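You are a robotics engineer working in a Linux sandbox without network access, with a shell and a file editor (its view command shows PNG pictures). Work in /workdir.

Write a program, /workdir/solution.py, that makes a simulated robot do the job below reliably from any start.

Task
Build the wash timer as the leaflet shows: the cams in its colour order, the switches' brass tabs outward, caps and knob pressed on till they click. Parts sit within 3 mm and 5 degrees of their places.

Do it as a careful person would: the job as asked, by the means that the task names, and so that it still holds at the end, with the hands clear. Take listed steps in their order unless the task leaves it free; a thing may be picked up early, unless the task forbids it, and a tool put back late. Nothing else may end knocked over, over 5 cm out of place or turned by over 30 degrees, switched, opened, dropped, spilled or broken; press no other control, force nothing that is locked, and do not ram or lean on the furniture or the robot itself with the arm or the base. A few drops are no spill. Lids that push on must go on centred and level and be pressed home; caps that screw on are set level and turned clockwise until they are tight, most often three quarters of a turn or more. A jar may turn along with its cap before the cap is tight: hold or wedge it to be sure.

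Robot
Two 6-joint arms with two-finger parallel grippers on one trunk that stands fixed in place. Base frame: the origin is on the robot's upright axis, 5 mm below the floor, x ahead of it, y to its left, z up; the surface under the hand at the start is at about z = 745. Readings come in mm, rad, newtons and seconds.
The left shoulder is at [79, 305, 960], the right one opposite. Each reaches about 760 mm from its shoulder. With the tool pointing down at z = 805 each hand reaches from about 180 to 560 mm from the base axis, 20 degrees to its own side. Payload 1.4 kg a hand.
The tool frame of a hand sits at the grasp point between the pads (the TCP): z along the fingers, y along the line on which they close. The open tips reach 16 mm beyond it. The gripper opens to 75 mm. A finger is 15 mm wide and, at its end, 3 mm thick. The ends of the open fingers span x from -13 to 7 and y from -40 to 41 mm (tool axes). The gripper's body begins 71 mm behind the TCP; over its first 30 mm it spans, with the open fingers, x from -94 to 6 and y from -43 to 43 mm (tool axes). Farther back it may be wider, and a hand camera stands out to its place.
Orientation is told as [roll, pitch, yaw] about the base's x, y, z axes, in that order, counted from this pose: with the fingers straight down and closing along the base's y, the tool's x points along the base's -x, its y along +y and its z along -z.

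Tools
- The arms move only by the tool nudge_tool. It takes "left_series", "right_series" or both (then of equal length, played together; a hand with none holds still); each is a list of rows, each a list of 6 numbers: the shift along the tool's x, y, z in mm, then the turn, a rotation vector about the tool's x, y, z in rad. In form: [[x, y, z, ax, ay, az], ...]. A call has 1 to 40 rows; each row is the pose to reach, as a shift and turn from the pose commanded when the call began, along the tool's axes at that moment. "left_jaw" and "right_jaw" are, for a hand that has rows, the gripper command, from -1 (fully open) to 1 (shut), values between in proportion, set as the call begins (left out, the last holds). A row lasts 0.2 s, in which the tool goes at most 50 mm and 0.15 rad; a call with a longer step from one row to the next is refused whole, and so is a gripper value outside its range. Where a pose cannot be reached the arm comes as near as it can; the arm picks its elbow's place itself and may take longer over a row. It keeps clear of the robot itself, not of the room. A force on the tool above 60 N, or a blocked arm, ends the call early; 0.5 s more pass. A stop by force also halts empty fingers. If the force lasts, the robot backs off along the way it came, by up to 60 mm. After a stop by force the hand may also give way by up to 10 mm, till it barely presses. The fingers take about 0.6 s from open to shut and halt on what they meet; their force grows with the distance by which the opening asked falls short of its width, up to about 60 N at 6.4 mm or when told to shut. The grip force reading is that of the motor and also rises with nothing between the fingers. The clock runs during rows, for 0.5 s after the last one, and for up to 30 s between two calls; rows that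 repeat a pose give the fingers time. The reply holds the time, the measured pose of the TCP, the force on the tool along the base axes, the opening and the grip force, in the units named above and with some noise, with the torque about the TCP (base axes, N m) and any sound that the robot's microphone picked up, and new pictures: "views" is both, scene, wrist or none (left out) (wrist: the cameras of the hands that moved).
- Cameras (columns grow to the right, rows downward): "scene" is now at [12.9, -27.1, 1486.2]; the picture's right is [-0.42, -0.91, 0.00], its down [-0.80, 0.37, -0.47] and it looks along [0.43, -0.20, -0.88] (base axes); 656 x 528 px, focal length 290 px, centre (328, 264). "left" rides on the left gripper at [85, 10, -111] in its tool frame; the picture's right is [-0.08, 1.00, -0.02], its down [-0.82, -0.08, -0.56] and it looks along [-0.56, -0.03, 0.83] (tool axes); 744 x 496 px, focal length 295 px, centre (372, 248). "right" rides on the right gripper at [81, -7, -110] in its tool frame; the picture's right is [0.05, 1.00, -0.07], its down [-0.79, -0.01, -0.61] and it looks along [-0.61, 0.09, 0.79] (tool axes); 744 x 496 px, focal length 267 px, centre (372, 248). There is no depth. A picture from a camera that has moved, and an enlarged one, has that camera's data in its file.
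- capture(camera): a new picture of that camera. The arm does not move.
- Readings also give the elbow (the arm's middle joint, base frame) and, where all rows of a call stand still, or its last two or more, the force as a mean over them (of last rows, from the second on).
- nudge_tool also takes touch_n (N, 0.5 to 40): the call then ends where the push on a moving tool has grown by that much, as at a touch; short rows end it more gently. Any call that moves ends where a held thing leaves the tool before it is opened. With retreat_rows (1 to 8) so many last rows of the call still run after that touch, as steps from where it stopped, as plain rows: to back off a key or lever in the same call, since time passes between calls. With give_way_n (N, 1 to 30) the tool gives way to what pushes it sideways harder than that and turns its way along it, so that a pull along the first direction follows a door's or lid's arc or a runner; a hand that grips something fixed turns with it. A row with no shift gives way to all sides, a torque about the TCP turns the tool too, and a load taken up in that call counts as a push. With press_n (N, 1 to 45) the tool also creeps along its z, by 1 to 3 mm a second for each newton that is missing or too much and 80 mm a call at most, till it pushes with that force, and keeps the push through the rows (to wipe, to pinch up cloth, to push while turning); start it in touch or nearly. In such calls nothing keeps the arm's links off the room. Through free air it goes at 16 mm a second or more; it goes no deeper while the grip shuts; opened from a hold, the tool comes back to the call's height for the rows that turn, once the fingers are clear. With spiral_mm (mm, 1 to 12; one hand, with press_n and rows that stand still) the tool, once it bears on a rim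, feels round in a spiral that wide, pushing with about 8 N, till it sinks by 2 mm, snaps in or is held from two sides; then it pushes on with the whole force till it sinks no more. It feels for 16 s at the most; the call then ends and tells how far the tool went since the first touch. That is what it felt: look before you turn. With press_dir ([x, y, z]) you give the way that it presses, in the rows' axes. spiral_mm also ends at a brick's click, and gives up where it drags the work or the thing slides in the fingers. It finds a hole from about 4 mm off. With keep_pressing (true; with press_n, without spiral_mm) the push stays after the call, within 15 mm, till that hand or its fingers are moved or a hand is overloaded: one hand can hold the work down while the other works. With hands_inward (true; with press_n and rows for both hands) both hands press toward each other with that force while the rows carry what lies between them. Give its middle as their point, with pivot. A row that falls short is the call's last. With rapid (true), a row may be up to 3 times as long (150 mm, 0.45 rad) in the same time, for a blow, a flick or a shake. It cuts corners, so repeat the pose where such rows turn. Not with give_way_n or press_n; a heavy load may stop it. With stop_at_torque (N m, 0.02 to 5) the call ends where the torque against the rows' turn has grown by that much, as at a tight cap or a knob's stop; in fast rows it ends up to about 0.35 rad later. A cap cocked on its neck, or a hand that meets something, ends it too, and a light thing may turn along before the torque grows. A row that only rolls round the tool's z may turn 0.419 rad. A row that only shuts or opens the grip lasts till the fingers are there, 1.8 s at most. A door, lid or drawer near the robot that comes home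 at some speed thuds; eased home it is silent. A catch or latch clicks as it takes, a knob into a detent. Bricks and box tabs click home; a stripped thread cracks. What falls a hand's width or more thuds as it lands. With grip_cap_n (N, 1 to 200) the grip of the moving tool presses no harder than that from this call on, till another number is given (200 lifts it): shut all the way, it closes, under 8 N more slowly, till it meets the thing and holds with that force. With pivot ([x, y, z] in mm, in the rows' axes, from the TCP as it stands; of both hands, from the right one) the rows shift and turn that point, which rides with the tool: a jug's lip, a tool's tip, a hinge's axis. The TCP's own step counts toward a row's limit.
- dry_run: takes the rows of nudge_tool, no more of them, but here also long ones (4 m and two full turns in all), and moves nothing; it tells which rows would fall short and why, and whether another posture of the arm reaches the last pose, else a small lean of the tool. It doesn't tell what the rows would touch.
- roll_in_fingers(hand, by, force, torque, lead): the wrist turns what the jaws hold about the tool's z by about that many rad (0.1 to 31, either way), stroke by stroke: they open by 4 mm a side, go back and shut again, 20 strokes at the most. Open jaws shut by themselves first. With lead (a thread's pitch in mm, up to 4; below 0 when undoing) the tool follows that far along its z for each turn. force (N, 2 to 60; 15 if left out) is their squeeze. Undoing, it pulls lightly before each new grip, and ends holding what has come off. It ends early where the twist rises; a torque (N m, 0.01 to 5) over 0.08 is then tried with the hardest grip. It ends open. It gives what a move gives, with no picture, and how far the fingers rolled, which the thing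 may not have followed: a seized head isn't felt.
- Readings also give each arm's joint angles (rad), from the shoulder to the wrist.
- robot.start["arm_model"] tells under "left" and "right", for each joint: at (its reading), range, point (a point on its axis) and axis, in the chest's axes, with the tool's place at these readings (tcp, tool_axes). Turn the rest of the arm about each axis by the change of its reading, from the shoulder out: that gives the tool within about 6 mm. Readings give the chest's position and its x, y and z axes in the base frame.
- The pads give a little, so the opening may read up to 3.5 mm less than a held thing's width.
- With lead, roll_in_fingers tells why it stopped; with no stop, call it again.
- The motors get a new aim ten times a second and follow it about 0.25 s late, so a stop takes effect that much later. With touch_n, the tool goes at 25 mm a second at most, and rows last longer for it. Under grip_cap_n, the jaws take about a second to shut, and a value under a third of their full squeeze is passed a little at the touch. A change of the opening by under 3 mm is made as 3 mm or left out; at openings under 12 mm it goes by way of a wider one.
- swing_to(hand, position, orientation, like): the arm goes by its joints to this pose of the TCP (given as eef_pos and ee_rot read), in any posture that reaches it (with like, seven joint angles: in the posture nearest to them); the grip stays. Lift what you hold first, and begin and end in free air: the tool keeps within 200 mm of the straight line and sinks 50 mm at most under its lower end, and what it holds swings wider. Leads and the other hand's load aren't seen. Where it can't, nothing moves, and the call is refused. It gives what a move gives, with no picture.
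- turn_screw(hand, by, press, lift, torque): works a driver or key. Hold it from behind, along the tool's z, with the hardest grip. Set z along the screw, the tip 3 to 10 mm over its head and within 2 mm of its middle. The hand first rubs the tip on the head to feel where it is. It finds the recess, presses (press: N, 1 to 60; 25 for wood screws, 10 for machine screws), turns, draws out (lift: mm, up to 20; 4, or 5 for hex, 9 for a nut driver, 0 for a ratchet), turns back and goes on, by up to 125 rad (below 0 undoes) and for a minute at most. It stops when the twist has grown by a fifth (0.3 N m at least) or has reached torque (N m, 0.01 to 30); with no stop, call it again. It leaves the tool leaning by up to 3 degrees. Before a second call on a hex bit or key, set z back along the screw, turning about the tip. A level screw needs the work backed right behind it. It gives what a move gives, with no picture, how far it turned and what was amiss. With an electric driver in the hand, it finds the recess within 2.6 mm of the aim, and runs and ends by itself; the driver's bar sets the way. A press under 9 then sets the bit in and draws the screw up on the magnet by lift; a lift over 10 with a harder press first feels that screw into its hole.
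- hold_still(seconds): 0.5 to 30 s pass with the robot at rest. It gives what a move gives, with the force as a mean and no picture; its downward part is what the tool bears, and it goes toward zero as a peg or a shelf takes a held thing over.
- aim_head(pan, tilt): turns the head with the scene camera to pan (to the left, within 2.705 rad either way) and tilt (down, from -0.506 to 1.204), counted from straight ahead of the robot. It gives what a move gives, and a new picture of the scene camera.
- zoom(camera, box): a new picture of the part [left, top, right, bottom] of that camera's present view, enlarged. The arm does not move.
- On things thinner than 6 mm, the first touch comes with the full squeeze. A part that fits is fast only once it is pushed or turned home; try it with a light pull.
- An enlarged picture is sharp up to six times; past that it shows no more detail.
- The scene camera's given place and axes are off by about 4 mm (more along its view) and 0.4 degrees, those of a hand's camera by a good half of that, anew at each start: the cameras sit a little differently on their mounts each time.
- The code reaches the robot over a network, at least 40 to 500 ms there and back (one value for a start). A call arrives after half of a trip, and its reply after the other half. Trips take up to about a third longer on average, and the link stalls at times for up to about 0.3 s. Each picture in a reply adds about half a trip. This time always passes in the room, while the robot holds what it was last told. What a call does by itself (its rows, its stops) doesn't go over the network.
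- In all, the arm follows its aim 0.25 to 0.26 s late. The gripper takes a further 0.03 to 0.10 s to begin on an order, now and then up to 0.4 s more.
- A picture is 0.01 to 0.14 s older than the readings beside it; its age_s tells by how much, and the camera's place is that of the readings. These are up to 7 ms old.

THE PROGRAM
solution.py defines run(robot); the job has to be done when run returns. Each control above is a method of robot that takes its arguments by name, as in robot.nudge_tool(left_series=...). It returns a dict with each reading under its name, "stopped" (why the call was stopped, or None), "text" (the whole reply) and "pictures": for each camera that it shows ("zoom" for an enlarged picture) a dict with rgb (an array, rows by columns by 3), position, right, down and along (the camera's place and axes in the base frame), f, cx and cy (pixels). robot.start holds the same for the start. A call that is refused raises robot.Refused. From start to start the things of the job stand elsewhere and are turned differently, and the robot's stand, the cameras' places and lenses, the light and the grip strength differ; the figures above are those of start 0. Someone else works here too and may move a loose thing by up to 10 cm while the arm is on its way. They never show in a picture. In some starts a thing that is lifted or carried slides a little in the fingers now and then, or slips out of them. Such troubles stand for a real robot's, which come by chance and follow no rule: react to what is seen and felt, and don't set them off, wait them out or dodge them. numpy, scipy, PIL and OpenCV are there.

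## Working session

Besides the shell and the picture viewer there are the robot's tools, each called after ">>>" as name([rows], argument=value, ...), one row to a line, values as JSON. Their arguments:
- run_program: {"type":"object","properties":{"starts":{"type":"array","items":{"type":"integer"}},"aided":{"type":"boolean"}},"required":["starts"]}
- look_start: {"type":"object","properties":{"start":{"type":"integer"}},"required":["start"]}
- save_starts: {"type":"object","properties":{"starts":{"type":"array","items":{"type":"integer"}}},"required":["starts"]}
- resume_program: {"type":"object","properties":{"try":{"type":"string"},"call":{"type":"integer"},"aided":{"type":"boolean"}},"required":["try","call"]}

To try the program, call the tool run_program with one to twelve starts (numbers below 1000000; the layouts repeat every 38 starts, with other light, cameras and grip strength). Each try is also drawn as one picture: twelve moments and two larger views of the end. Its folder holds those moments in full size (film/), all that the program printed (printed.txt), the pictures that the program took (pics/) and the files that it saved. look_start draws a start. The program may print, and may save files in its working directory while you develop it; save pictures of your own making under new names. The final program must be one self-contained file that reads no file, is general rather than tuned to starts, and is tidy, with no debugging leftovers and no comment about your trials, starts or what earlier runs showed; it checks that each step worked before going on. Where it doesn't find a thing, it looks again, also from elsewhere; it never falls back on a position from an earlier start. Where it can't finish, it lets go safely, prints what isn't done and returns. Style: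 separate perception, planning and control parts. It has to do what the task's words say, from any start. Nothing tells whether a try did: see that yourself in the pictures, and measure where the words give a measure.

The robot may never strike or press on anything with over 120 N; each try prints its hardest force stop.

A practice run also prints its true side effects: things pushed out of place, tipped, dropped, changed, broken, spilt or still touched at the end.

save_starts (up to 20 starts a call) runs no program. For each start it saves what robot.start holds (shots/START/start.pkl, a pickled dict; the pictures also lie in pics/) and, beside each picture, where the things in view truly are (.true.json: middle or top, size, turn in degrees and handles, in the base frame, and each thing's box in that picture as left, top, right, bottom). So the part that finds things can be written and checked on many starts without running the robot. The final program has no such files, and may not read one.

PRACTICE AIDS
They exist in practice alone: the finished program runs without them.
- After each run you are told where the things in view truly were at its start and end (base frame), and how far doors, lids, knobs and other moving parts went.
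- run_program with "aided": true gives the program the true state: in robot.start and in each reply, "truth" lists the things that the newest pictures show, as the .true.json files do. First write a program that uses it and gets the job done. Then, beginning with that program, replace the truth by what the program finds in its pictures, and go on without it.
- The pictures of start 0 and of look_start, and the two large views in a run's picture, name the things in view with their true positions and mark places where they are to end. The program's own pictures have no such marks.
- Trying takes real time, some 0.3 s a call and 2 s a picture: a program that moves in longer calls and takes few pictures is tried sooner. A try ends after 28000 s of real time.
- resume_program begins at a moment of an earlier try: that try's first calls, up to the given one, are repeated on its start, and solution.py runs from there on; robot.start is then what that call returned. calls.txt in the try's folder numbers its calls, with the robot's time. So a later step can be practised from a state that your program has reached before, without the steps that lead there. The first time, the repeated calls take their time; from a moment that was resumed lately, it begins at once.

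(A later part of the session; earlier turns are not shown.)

```bash
cd /workdir && ls -la src dev && wc -l src/*.py && cat dev/build.sh dev/hook.py
```

```text
dev:
total 212
drwxr-xr-x 2 agent agent 4096 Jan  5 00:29 .
drwxr-xr-x 9 agent agent 4096 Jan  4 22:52 ..
-rw-r--r-- 1 agent agent 2135 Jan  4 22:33 a0.py
-rw-r--r-- 1 agent agent 1546 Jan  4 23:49 ba.py
-rw-r--r-- 1 agent agent 2005 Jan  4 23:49 ba1.py
-rw-r--r-- 1 agent agent 1033 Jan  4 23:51 ba2.py
-rw-r--r-- 1 agent agent 5175 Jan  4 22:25 base0.py
-rwxr-xr-x 1 agent agent  316 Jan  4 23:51 build.sh
-rw-r--r-- 1 agent agent  631 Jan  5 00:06 cr.py
-rw-r--r-- 1 agent agent  915 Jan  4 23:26 dv.py
-rw-r--r-- 1 agent agent  745 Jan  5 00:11 dw.py
-rw-r--r-- 1 agent agent 1178 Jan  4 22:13 e1.py
-rw-r--r-- 1 agent agent 1511 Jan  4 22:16 e2.py
-rw-r--r-- 1 agent agent 2670 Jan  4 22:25 e3.py
-rw-r--r-- 1 agent agent 2719 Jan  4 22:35 e4.py
-rw-r--r-- 1 agent agent 1368 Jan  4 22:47 e5.py
-rw-r--r-- 1 agent agent  264 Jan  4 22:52 e6.py
-rw-r--r-- 1 agent agent  339 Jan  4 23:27 ed.py
-rw-r--r-- 1 agent agent  583 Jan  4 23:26 f2.py
-rw-r--r-- 1 agent agent  932 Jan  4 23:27 f3.py
-rw-r--r-- 1 agent agent 1194 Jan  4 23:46 fake.py
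-rw-r--r-- 1 agent agent  352 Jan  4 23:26 fl.py
-rw-r--r-- 1 agent agent  843 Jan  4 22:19 g0.py
-rw-r--r-- 1 agent agent  904 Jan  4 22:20 g1.py
-rw-r--r-- 1 agent agent 2165 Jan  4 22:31 g2.py
-rw-r--r-- 1 agent agent 2149 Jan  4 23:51 hook.py
-rw-r--r-- 1 agent agent 1350 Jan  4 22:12 k0.py
-rw-r--r-- 1 agent agent  993 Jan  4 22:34 k1.py
-rw-r--r-- 1 agent agent  858 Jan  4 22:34 k2.py
-rw-r--r-- 1 agent agent  738 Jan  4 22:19 ld.py
-rw-r--r-- 1 agent agent 1269 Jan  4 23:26 lg.py
-rw-r--r-- 1 agent agent  684 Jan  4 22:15 mont.py
-rw-r--r-- 1 agent agent  864 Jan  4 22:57 mos.py
-rwxr-xr-x 1 agent agent  156 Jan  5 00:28 n.sh
-rw-r--r-- 1 agent agent  277 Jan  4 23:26 ov.py
-rw-r--r-- 1 agent agent 2432 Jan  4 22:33 p0.py
-rw-r--r-- 1 agent agent 2373 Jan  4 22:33 p1.py
-rw-r--r-- 1 agent agent 1527 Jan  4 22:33 p2.py
-rw-r--r-- 1 agent agent 1075 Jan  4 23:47 replay.py
-rw-r--r-- 1 agent agent 1251 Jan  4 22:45 s0.py
-rw-r--r-- 1 agent agent  716 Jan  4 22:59 t1.py
-rw-r--r-- 1 agent agent 1427 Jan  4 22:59 t2.py
-rw-r--r-- 1 agent agent  777 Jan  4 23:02 t3.py
-rw-r--r-- 1 agent agent 1780 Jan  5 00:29 t4.py
-rw-r--r-- 1 agent agent  419 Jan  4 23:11 t5.py
-rw-r--r-- 1 agent agent  324 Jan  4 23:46 t6.py
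-rw-r--r-- 1 agent agent 1384 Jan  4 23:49 t7.py
-rw-r--r-- 1 agent agent  479 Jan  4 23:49 t8.py
-rw-r--r-- 1 agent agent  730 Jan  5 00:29 t9.py
-rw-r--r-- 1 agent agent 8560 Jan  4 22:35 vis0.py

src:
total 124
drwxr-xr-x 2 agent agent  4096 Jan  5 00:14 .
drwxr-xr-x 9 agent agent  4096 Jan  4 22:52 ..
-rw-r--r-- 1 agent agent  7741 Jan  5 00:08 10_geometry.py
-rw-r--r-- 1 agent agent  9614 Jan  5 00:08 20_shapes.py
-rw-r--r-- 1 agent agent 11027 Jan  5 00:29 30_vision.py
-rw-r--r-- 1 agent agent 11578 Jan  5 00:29 40_finding.py
-rw-r--r-- 1 agent agent  2592 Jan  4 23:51 45_arm_model.py
-rw-r--r-- 1 agent agent  6933 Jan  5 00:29 47_looking.py
-rw-r--r-- 1 agent agent 23476 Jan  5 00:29 50_planning.py
-rw-r--r-- 1 agent agent  9735 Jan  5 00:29 60_control.py
-rw-r--r-- 1 agent agent 14072 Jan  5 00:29 70_skills.py
-rw-r--r-- 1 agent agent  6965 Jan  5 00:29 80_job.py
   218 src/10_geometry.py
   212 src/20_shapes.py
   225 src/30_vision.py
   240 src/40_finding.py
    47 src/45_arm_model.py
   130 src/47_looking.py
   482 src/50_planning.py
   195 src/60_control.py
   269 src/70_skills.py
   156 src/80_job.py
  2174 total
#!/bin/bash
# dev/build.sh [final] | dev/build.sh 'python lines appended'
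cd /workdir
if [ "$1" = final ]; then cat src/*.py | grep -v '# DEV$' > solution.py
else (cat src/*.py; echo "DEV_STEPS=range(20);DEV_SKIP=0"; echo -e "$1"; cat dev/hook.py) > solution.py; fi
python3 -c "import solution" && wc -l solution.py


# ---- dev only
import pickle as _pickle, time as _time, traceback as _tb
np.set_printoptions(precision=2, suppress=True, linewidth=200)
_LOG=[];_N=[0,0];_T0=_time.time();_TXT=[];_LAST={}
def _fmt(v):
    if isinstance(v,np.ndarray): return '['+' '.join('%.1f'%x if abs(x)>=10 else '%.2f'%x for x in v.ravel())+']'
    return '%.2f'%v if isinstance(v,(float,np.floating)) else str(v)
def NOTE(tag,say=False,**k):
    _LOG.append(dict(tag=tag,n=_N[0],**{('count' if a=='n' else a):b for a,b in k.items()}))
    if say:
        _TXT.append('%d %s '%(_N[0],tag)+' '.join(f'{a}={_fmt(b)}' for a,b in k.items()))
        if tag in('trouble',): print(_TXT[-1][:110])
def SHOW(tag,view,shape,match,**k):
    NOTE('show',what=tag,pic=_N[1],cam=view.pose,f=view.focal,c=view.centre,blockers=[np.float32(b) for b in view.blockers],pose=match.pose,score=match.score,**k)
    _TXT.append('%d   (%s pic %d score %.2f)'%(_N[0],tag,_N[1],match.score))
class _Proxy:
    def __init__(s,r): s._r=r;s.start=r.start;s.Refused=r.Refused
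    def __getattr__(s,name):
        def f(**k):
            _N[0]+=1;r=getattr(s._r,name)(**k);_N[1]+=len(r.get('pictures') or {})
            e={a:b for a,b in r.items() if a not in('pictures','text')};e['pictures']={c:{a:b for a,b in p.items() if a!='rgb'} for c,p in (r.get('pictures') or {}).items()}
            if 'time' in r: _LAST.update(r)
            _LOG.append(dict(tag='call',n=_N[0],name=name,args={a:b for a,b in k.items() if 'series' not in a},reply=e,wall=_time.time()-_T0))
            odd=[l for l in r.get('text','').split('\n') if not l.startswith(('time','left','right','chest','head','taken')) or 'hand' in l.split(':')[0]]
            if odd and name not in('zoom','capture'): _TXT.append('%d TEXT %s'%(_N[0],' | '.join(odd)[:300]))
            return r
        return f
_run=run
def run(robot):
    try: _run(_Proxy(robot))
    except BaseException: print(_tb.format_exc()[-700:])
    finally:
        print('calls',_N,'wall %.0f cpu %.0f sim %s'%(_time.time()-_T0,_time.process_time(),_LAST.get('time')))
        _pickle.dump(_LOG,open('log.pkl','wb'));open('notes.txt','w').write('\n'.join(_TXT)+'\n')
```

```bash
cd /workdir && cat src/0*.py src/1*.py src/2*.py
```

```text
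"""Builds the wash timer with two soft arms, a head camera and two hand cameras.

Lengths are in mm, angles in rad, forces in N. A pose is a 4 x 4 matrix in the base frame.
The file has five parts: geometry, perception, planning, control and the job itself.
"""
from collections import Counter
from dataclasses import dataclass, field, replace
from itertools import product

import cv2
import numpy as np
from scipy import fft
from scipy.optimize import least_squares, linear_sum_assignment
from scipy.spatial import ConvexHull
from scipy.spatial.transform import Rotation

# ==================================================================================================
# GEOMETRY
# ==================================================================================================

DEG = np.pi / 180
UP = np.array([0.0, 0.0, 1.0])
SIDES = ("left", "right")
SHOULDERS = {"left": np.array([60.0, 300.0, 960.0]), "right": np.array([60.0, -300.0, 960.0])}


class Trouble(Exception):
    """A step did not work out."""


def rot_x(angle):
    c, s = np.cos(angle), np.sin(angle)
    return np.array([[1, 0, 0], [0, c, -s], [0, s, c]])


def rot_y(angle):
    c, s = np.cos(angle), np.sin(angle)
    return np.array([[c, 0, s], [0, 1, 0], [-s, 0, c]])


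def rot_z(angle):
    c, s = np.cos(angle), np.sin(angle)
    return np.array([[c, -s, 0], [s, c, 0], [0, 0, 1]])


def to_rotvec(rotation):
    return Rotation.from_matrix(rotation).as_rotvec()


def from_rotvec(vector):
    return cv2.Rodrigues(np.array(vector, float))[0]


def make_pose(rotation, position=(0, 0, 0)):
    pose = np.eye(4)
    pose[:3, :3], pose[:3, 3] = rotation, position
    return pose


def level_pose(x, y, z, yaw=0.0):
    return make_pose(rot_z(yaw), (x, y, z))


def shifted(pose, shift):
    return make_pose(pose[:3, :3], pose[:3, 3] + shift)


def raised(pose, height):
    return shifted(pose, UP * height)


def turned(pose, rotvec, pivot):
    rotation = from_rotvec(rotvec)
    return make_pose(rotation, pivot - rotation @ pivot) @ pose


def invert(pose):
    return make_pose(pose[:3, :3].T, -pose[:3, :3].T @ pose[:3, 3])


def apply(pose, points):
    return np.asarray(points, float) @ pose[:3, :3].T + pose[:3, 3]


def difference(pose, other):
    """Shift and turn that lead from other to pose, in base axes."""
    return np.r_[pose[:3, 3] - other[:3, 3], to_rotvec(pose[:3, :3] @ other[:3, :3].T)]


def yaw_of(pose):
    return np.arctan2(pose[1, 0], pose[0, 0])


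def lean_of(pose):
    return np.arccos(np.clip(pose[2, 2], -1, 1))


def levelled(pose):
    return level_pose(*pose[:3, 3], yaw_of(pose))


def wrap(angle, period=2 * np.pi):
    return (angle + period / 2) % period - period / 2


def length(vectors):
    return np.linalg.norm(vectors, axis=-1)


def unit(vectors):
    return vectors / np.maximum(length(vectors), 1e-12)[..., None]


def polar(radius, angle):
    return np.stack([radius * np.cos(angle), radius * np.sin(angle)], -1)


def at_height(points, z):
    points = np.asarray(points, float)
    return np.concatenate([points, np.full((*points.shape[:-1], 1), float(z))], -1)


def outline_of(points):
    """The convex outline of points as seen from above."""
    return cv2.convexHull(np.float32(points)[:, :2].copy())[:, 0].astype(float)


def hull_planes(points):
    """A convex solid as rows (normal, offset): inside is where normal . p <= offset."""
    equations = np.unique(ConvexHull(points).equations.round(5), axis=0)
    return equations * [1, 1, 1, -1]


def moved_planes(pose, planes):
    normals = planes[:, :3] @ pose[:3, :3].T
    return np.c_[normals, planes[:, 3] + normals @ pose[:3, 3]]


def hidden_by(planes, points, eye):
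    """Which points cannot be seen from the eye because the convex solid is in the way."""
    room = planes[:, 3] - points @ planes[:, :3].T
    slope = (eye - points) @ planes[:, :3].T
    cut = room / np.where(np.abs(slope) < 1e-9, 1e-9, slope)
    return np.where(slope < 0, cut, 0).max(1).clip(0) < np.where(slope >= 0, cut, 1).min(1)


class Kinematics:
    """The six joints of one arm."""

    LOW = np.array([-2.583, -1.536, 0.035, -1.536, 0.035, -2.059])
    HIGH = np.array([3.019, 2.059, 3.054, 1.536, 3.107, 2.059])
    UPPER_ARM, WRIST, SHOULDER_OFFSET = 264.0, 74.0, 20.0
    FOREARM = np.array([-60.0, 0.0, 245.0])
    ELBOW_OFFSET, LEAST_ELBOW = np.arctan2(60, 245), 0.47
    TOOL = np.array([44.0, 0.0, 166.3])

    def __init__(self, side):
        self.sign = 1 if side == "right" else -1
        self.shoulder = SHOULDERS[side]

    def chain(self, joints):
        """A point on each joint's axis, the axes, and the pose of the tool."""
        rotation = rot_z(self.sign * joints[0])
        point = self.shoulder + rotation[:, 0] * self.SHOULDER_OFFSET
        points, axes = [self.shoulder], [UP * self.sign]
        for angle, link in zip(joints[1:4], (UP * self.UPPER_ARM, self.FOREARM, UP * self.WRIST)):
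            points.append(point)
            axes.append(rotation[:, 1])
            rotation = rotation @ rot_y(angle)
            point = point + rotation @ link
        rotation = rotation @ rot_x(self.sign * (joints[4] - np.pi / 2))
        points += [point, point]
        axes += [self.sign * rotation[:, 0], self.sign * rotation[:, 2]]
        rotation = rotation @ rot_z(self.sign * joints[5])
        return np.array(points), np.array(axes), make_pose(rotation, point + rotation @ self.TOOL)

    def forward(self, joints):
        return self.chain(joints)[2]

    def jacobian(self, joints, point):
        """Shift of a point (given in the tool frame) and turn of the tool, per joint angle."""
        points, axes, tool = self.chain(joints)
        return np.c_[np.cross(axes, apply(tool, point) - points), axes].T

    def weight_torques(self, joints):
        """Roughly what the arm's own weight puts on each joint, in N m."""
        points, axes, tool = self.chain(joints)
        centres = np.vstack([(points[1:5] + points[2:6]) / 2, points[5] + 75 * tool[:3, 2]])
        weights = np.array([14.4, 9.6, 4.6, 3.9, 6.9]) * np.triu(np.ones((6, 5)), -1)
        levers = (weights @ centres - weights.sum(1)[:, None] * points) / 1000
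        return levers[:, 0] * axes[:, 1] - levers[:, 1] * axes[:, 0]

    def inverse(self, pose):
        """Joint angles for a pose of the tool; the arm falls short where that is too far off."""
        wrist = pose[:3, 3] - pose[:3, :3] @ self.TOOL - self.shoulder
        swing = np.arctan2(wrist[1], wrist[0])
        rest = rot_z(-swing) @ pose[:3, :3]
        pitch = np.arctan2(rest[0, 2], rest[2, 2]) % (2 * np.pi)
        rest = rot_y(-pitch) @ rest
        side = np.arctan2(-rest[1, 2], rest[2, 2])
        rest = rot_x(-side) @ rest
        out = np.hypot(*wrist[:2]) - self.SHOULDER_OFFSET - self.WRIST * np.sin(pitch)
        up = wrist[2] - self.WRIST * np.cos(pitch)
        upper, fore = self.UPPER_ARM, length(self.FOREARM)
        reach = upper**2 + fore**2 + 2 * upper * fore * np.cos(self.LEAST_ELBOW - self.ELBOW_OFFSET)
        out = min(out, np.sqrt(max(reach - up**2, 0)))
        bend = np.arccos(np.clip((out**2 + up**2 - upper**2 - fore**2) / (2 * upper * fore), -1, 1))
        lift = np.arctan2(out, up) - np.arctan2(fore * np.sin(bend), upper + fore * np.cos(bend))
        elbow = bend + self.ELBOW_OFFSET
        return np.array([self.sign * swing, lift, elbow, pitch - lift - elbow,
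                         self.sign * side + np.pi / 2, self.sign * yaw_of(rest)])

    def margin(self, joints):
        """How far the joints are from their stops."""
        return min((joints - self.LOW).min(), (self.HIGH - joints).min())

    def clipped(self, joints, margin=2.5 * DEG):
        return np.clip(joints, self.LOW + margin, self.HIGH - margin)


# ==================================================================================================
# PERCEPTION: the shapes of things
# ==================================================================================================

def circle(radius, x=0.0, y=0.0):
    return polar(radius, np.arange(48) * np.pi / 24) + [x, y]


def rectangle(x0, y0, x1, y1):
    return np.array([[x0, y0], [x1, y0], [x1, y1], [x0, y1]], float)


def flatted(radius, flat):
    """A circle with a flat on its -y side."""
    return np.maximum(circle(radius), [-radius, -flat])


def along_outline(outline, spacing):
    """Evenly spaced points on a closed outline, and its direction at them."""
    sides = np.roll(outline, -1, 0) - outline
    marks = np.r_[0, np.cumsum(length(sides))]
    count = max(8, round(marks[-1] / spacing))
    way = (np.arange(count) + 0.5) * marks[-1] / count
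    index = np.searchsorted(marks, way) - 1
    directions = unit(sides)[index]
    return outline[index] + directions * (way - marks[index])[:, None], directions


class Prism:
    """An upright piece with a counter-clockwise outline; without height, a mark or a hole's rim.

    top, bottom and side tell how much the edges there count in a fit.
    """

    def __init__(self, outline, z0, z1=None, spacing=2.0, top=1.0, bottom=0.0, side=0.0):
        self.outline, self.z0, self.z1 = outline, z0, z0 if z1 is None else z1
        self.top, self.bottom, self.side, self.spacing = top, bottom, side, spacing
        self.points, self.directions = along_outline(outline, spacing)
        self.planes = None
        if z1 is not None:
            normals = polar(1, np.arange(16) * np.pi / 8)
            walls = np.c_[at_height(normals, 0), (outline @ normals.T).max(0) + 0.7]
            self.planes = np.vstack([walls, [0, 0, 1, z1 - 0.2], [0, 0, -1, -z0 - 0.2]])

    def edges(self, eye):
        """Points, directions and weight of each edge that faces the eye."""
        if self.top:
            yield at_height(self.points, self.z1), at_height(self.directions, 0), self.top
        grazing = 0.15 * abs(eye[2] - self.z0)
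        if self.bottom:
            sight = eye[:2] - self.points
            near = sight[:, 0] * self.directions[:, 1] - sight[:, 1] * self.directions[:, 0]
            near = near > grazing
            yield (at_height(self.points[near], self.z0), at_height(self.directions[near], 0),
                   self.bottom)
        rays = self.outline - eye[:2]
        middle = rays.mean(0)
        if self.side and length(middle) > grazing + length(rays - middle).max():
            bearing = np.arctan2(rays @ [-middle[1], middle[0]], rays @ middle)
            heights = np.arange(self.z0 + self.spacing / 2, self.z1, self.spacing)
            for corner in self.outline[[bearing.argmin(), bearing.argmax()]]:
                points = np.c_[np.tile(corner, (len(heights), 1)), heights]
                yield points, np.tile(UP, (len(heights), 1)), self.side


def visible_edges(shape, eye):
    """Points, directions and weights of the edges of a list of prisms that the eye can see."""
    edges = [(*edge, index) for index, prism in enumerate(shape) for edge in prism.edges(eye)]
    points, directions = (np.vstack([edge[k] for edge in edges]) for k in (0, 1))
    weights, owners = (np.concatenate([[edge[k]] * len(edge[0]) for edge in edges]) for k in (2, 3))
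    seen = np.ones(len(points), bool)
    for index, prism in enumerate(shape):
        if prism.planes is not None:
            seen &= (owners == index) | ~hidden_by(prism.planes, points, eye)
    return points[seen], directions[seen], weights[seen]


def face_edges(shape, z):
    """Points and directions of the level edges at about one height."""
    prisms = [prism for prism in shape
              if prism.top and abs(prism.z1 - z) < 2.1 or prism.bottom and abs(prism.z0 - z) < 1]
    return (np.vstack([prism.points for prism in prisms]),
            np.vstack([prism.directions for prism in prisms]))


def solids_of(shape, pose):
    return [moved_planes(pose, prism.planes) for prism in shape if prism.planes is not None]


PLATE = 8.0                                       # thickness of all flat parts
DECK, PLINTH = 38.0, 46.0                         # heights on the gearbox
SHAFT_TOP, POST_TOP, PIN_TOP = 123.7, 114.3, 95.7
POST_X, PIN_X, PIN_Y = 88.0, 46.0, 13.0
PILLAR = 58.0
LABEL_FIELDS = [(-39 + 17.25 * k, -38.0) for k in range(6)]
NOTCHES = {                                       # from and to, in degrees round each cam
    "red": [(23.5, 67.5), (203.5, 247.5)],
    "orange": [(63.5, 117.5), (193.5, 212.5), (313.5, 347.5)],
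    "yellow": [(133.5, 257.5)],
    "green": [(33.5, 57.5), (163.5, 227.5)],
    "blue": [(3.5, 37.5), (113.5, 147.5), (303.5, 337.5)],
    "white": [(83.5, 187.5)],
}


def gearbox_shape():
    shape = [
        Prism(rectangle(-103.8, -49.3, 103.8, 49.3), 0, DECK - 0.6, 3.8, 0.2, 0.1),
        Prism(flatted(4.95, 3.0), DECK, SHAFT_TOP - 1, 3.2, 0.3, 0.2, 1),
        Prism(flatted(4.2, 2.0), SHAFT_TOP, spacing=1.5, top=0.5),
        Prism(rectangle(34.1, -21.9, 57.6, 21.9), DECK, PLINTH - 0.5, 2.3, 1, 0.5),
        Prism(circle(18, -52, 26), DECK, 48.2, 2.2, 0, 0.5),
        Prism(circle(17, -52, 26), 49.2, spacing=2.2, top=0.5),
        Prism(rectangle(-75.1, -45.6, 75.1, -30.4), DECK + 0.1, spacing=3),
    ]
    for sign in (-1, 1):
        shape += [Prism(circle(3.96, sign * POST_X), DECK, POST_TOP - 1, 3.2, 0.3, 0.2, 1),
                  Prism(circle(2.85, sign * POST_X), POST_TOP, spacing=1.2),
                  Prism(circle(2.44, PIN_X, sign * PIN_Y), PLINTH, PIN_TOP - 1, 3.2, 0, 0, 1),
                  Prism(circle(1.55, PIN_X, sign * PIN_Y), PIN_TOP, spacing=1)]
        shape += [Prism(circle(3.1, sign * 96, y), DECK + 0.4, top=0.5) for y in (-40, 40)]
    return shape + [Prism(rectangle(x - 7.5, y - 6.05, x + 7.5, y + 6.05), DECK + 0.1,
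                          spacing=3.3, top=0.5) for x, y in LABEL_FIELDS]


def keyed_hole():
    return Prism(flatted(5.36, 3.37), PLATE, spacing=0.9)


def cam_shape(notches):
    angles = np.arange(0.5, 360, 2)
    radius = np.full(len(angles), 23.0)
    for start, end in notches:
        inside = (end - start) / 2 - np.abs(wrap(angles - (start + end) / 2, 360))
        radius -= 3 * np.clip(inside / 6 + 0.5, 0, 1)
    return [Prism(polar(radius, angles * DEG), 0, PLATE, 1.5, 1, 0.3), keyed_hole(),
            Prism(rectangle(-0.9, -18, 0.9, -6), PLATE + 0.1, spacing=1.2)]


def ratchet_shape():
    angles = (np.arange(30)[:, None] * 12 + [0.3, 10.5]).ravel() * DEG
    return [Prism(polar(np.tile([23.0, 25.0], 30), angles), 0, PLATE, 0.9, 1, 0.3), keyed_hole()]


def dial_shape():
    shape = [Prism(circle(28), 0, PLATE, 2, 1, 0.3), keyed_hole(),
             Prism(np.array([[0, -26.5], [3.3, -16.6], [-3.3, -16.6]]), PLATE)]
    for start in (0, 110, 190, 280):
        arc = np.linspace(start, start + 70, 16) * DEG
        shape.append(Prism(np.vstack([polar(25.8, arc), polar(18.2, arc[::-1])]), PLATE, spacing=3))
    return shape


def switch_shape():
    return ([Prism(rectangle(-11.7, -21.9, 11.7, 21.9), 0, PLATE - 0.1, 1.5, 1, 0.3)]
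            + [Prism(circle(3.25, 0, y), PLATE, spacing=1) for y in (-PIN_Y, PIN_Y)]
            + [Prism(rectangle(11, y - 3, 20, y + 3), 4.5, spacing=1.5, top=0.3)
               for y in (-14, 0, 14)])


def bridge_shape():
    return [Prism(rectangle(-102, -17, 102, 17), 0, PLATE, 3, 1, 0.3)] + [
        Prism(circle(radius, x), PLATE, spacing=1)
        for radius, x in ((5.1, -POST_X), (6.2, 0), (5.1, POST_X))]


def leaflet_panel(step):
    """Left, bottom, right and top of a step's panel, from the middle of the leaflet's foot."""
    row, column = divmod(step - 1, 5)
    return -202 + 80.8 * column, 182.7 - 87.3 * row, -121.2 + 80.8 * column, 270 - 87.3 * row


LEAFLET_LEAN = 60 * DEG
LEAFLET = [Prism(rectangle(-210, 0, 210, 297), 0, spacing=14)] + [
    Prism(rectangle(*leaflet_panel(step)), 0, spacing=14) for step in range(1, 16, 2)]
TRAY_FLOOR, TRAY_RIM = 4.0, 15.5
TRAY = Prism(rectangle(-132, -128, 132, 128), 0, TRAY_RIM, 5)
TRAY_PEGS = [circle(4.5, x, 88) for x in (-30.5, 24.5)]           # in the tray of the small parts


@dataclass(eq=False)
class Kind:
    """A sort of part. Its frame lies in its underside and is turned as the gearbox once fitted."""

    name: str
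    shape: list
    height: float
    period: float                                 # turn after which it is the same; 0 if round
    count: int = 1


GEARBOX = Kind("gearbox", gearbox_shape(), DECK, 2 * np.pi)
CAMS = {colour: Kind(f"{colour} cam", cam_shape(notches), PLATE, 2 * np.pi)
        for colour, notches in NOTCHES.items()}
RATCHET = Kind("ratchet wheel", ratchet_shape(), PLATE, 2 * np.pi)
DIAL = Kind("dial", dial_shape(), PLATE, 2 * np.pi)
SWITCH = Kind("switch", switch_shape(), PLATE, 2 * np.pi, 6)
BRIDGE = Kind("bridge", bridge_shape(), PLATE, np.pi)
SPACER = Kind("pillar", [Prism(circle(8), 0, PILLAR, 1.5, 1, 0.5, 0.5),
                         Prism(circle(4.45), PILLAR, spacing=1)], PILLAR, 0, 2)
CAP = Kind("cap", [Prism(circle(8), 0, 12, 1, 1, 1, 1)], 14, 0, 2)
KNOB = Kind("knob", [Prism(circle(14.6), 0, 11, 1.5, 0, 0.3),
                     Prism(circle(14.2), 11, 16.3, 1.5, 0.3),
                     Prism(circle(11), 18, spacing=1.2)], 18, 0)


def assembly_shape(seats):
    """The gearbox with the parts on it; of these only counts what they hide."""
    return GEARBOX.shape + [Prism(footprint(seat.kind, seat.pose), seat.z,
                                  seat.z + seat.kind.height + 0.5, top=0) for seat in seats]cat: 'src/0*.py': No such file or directory
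```

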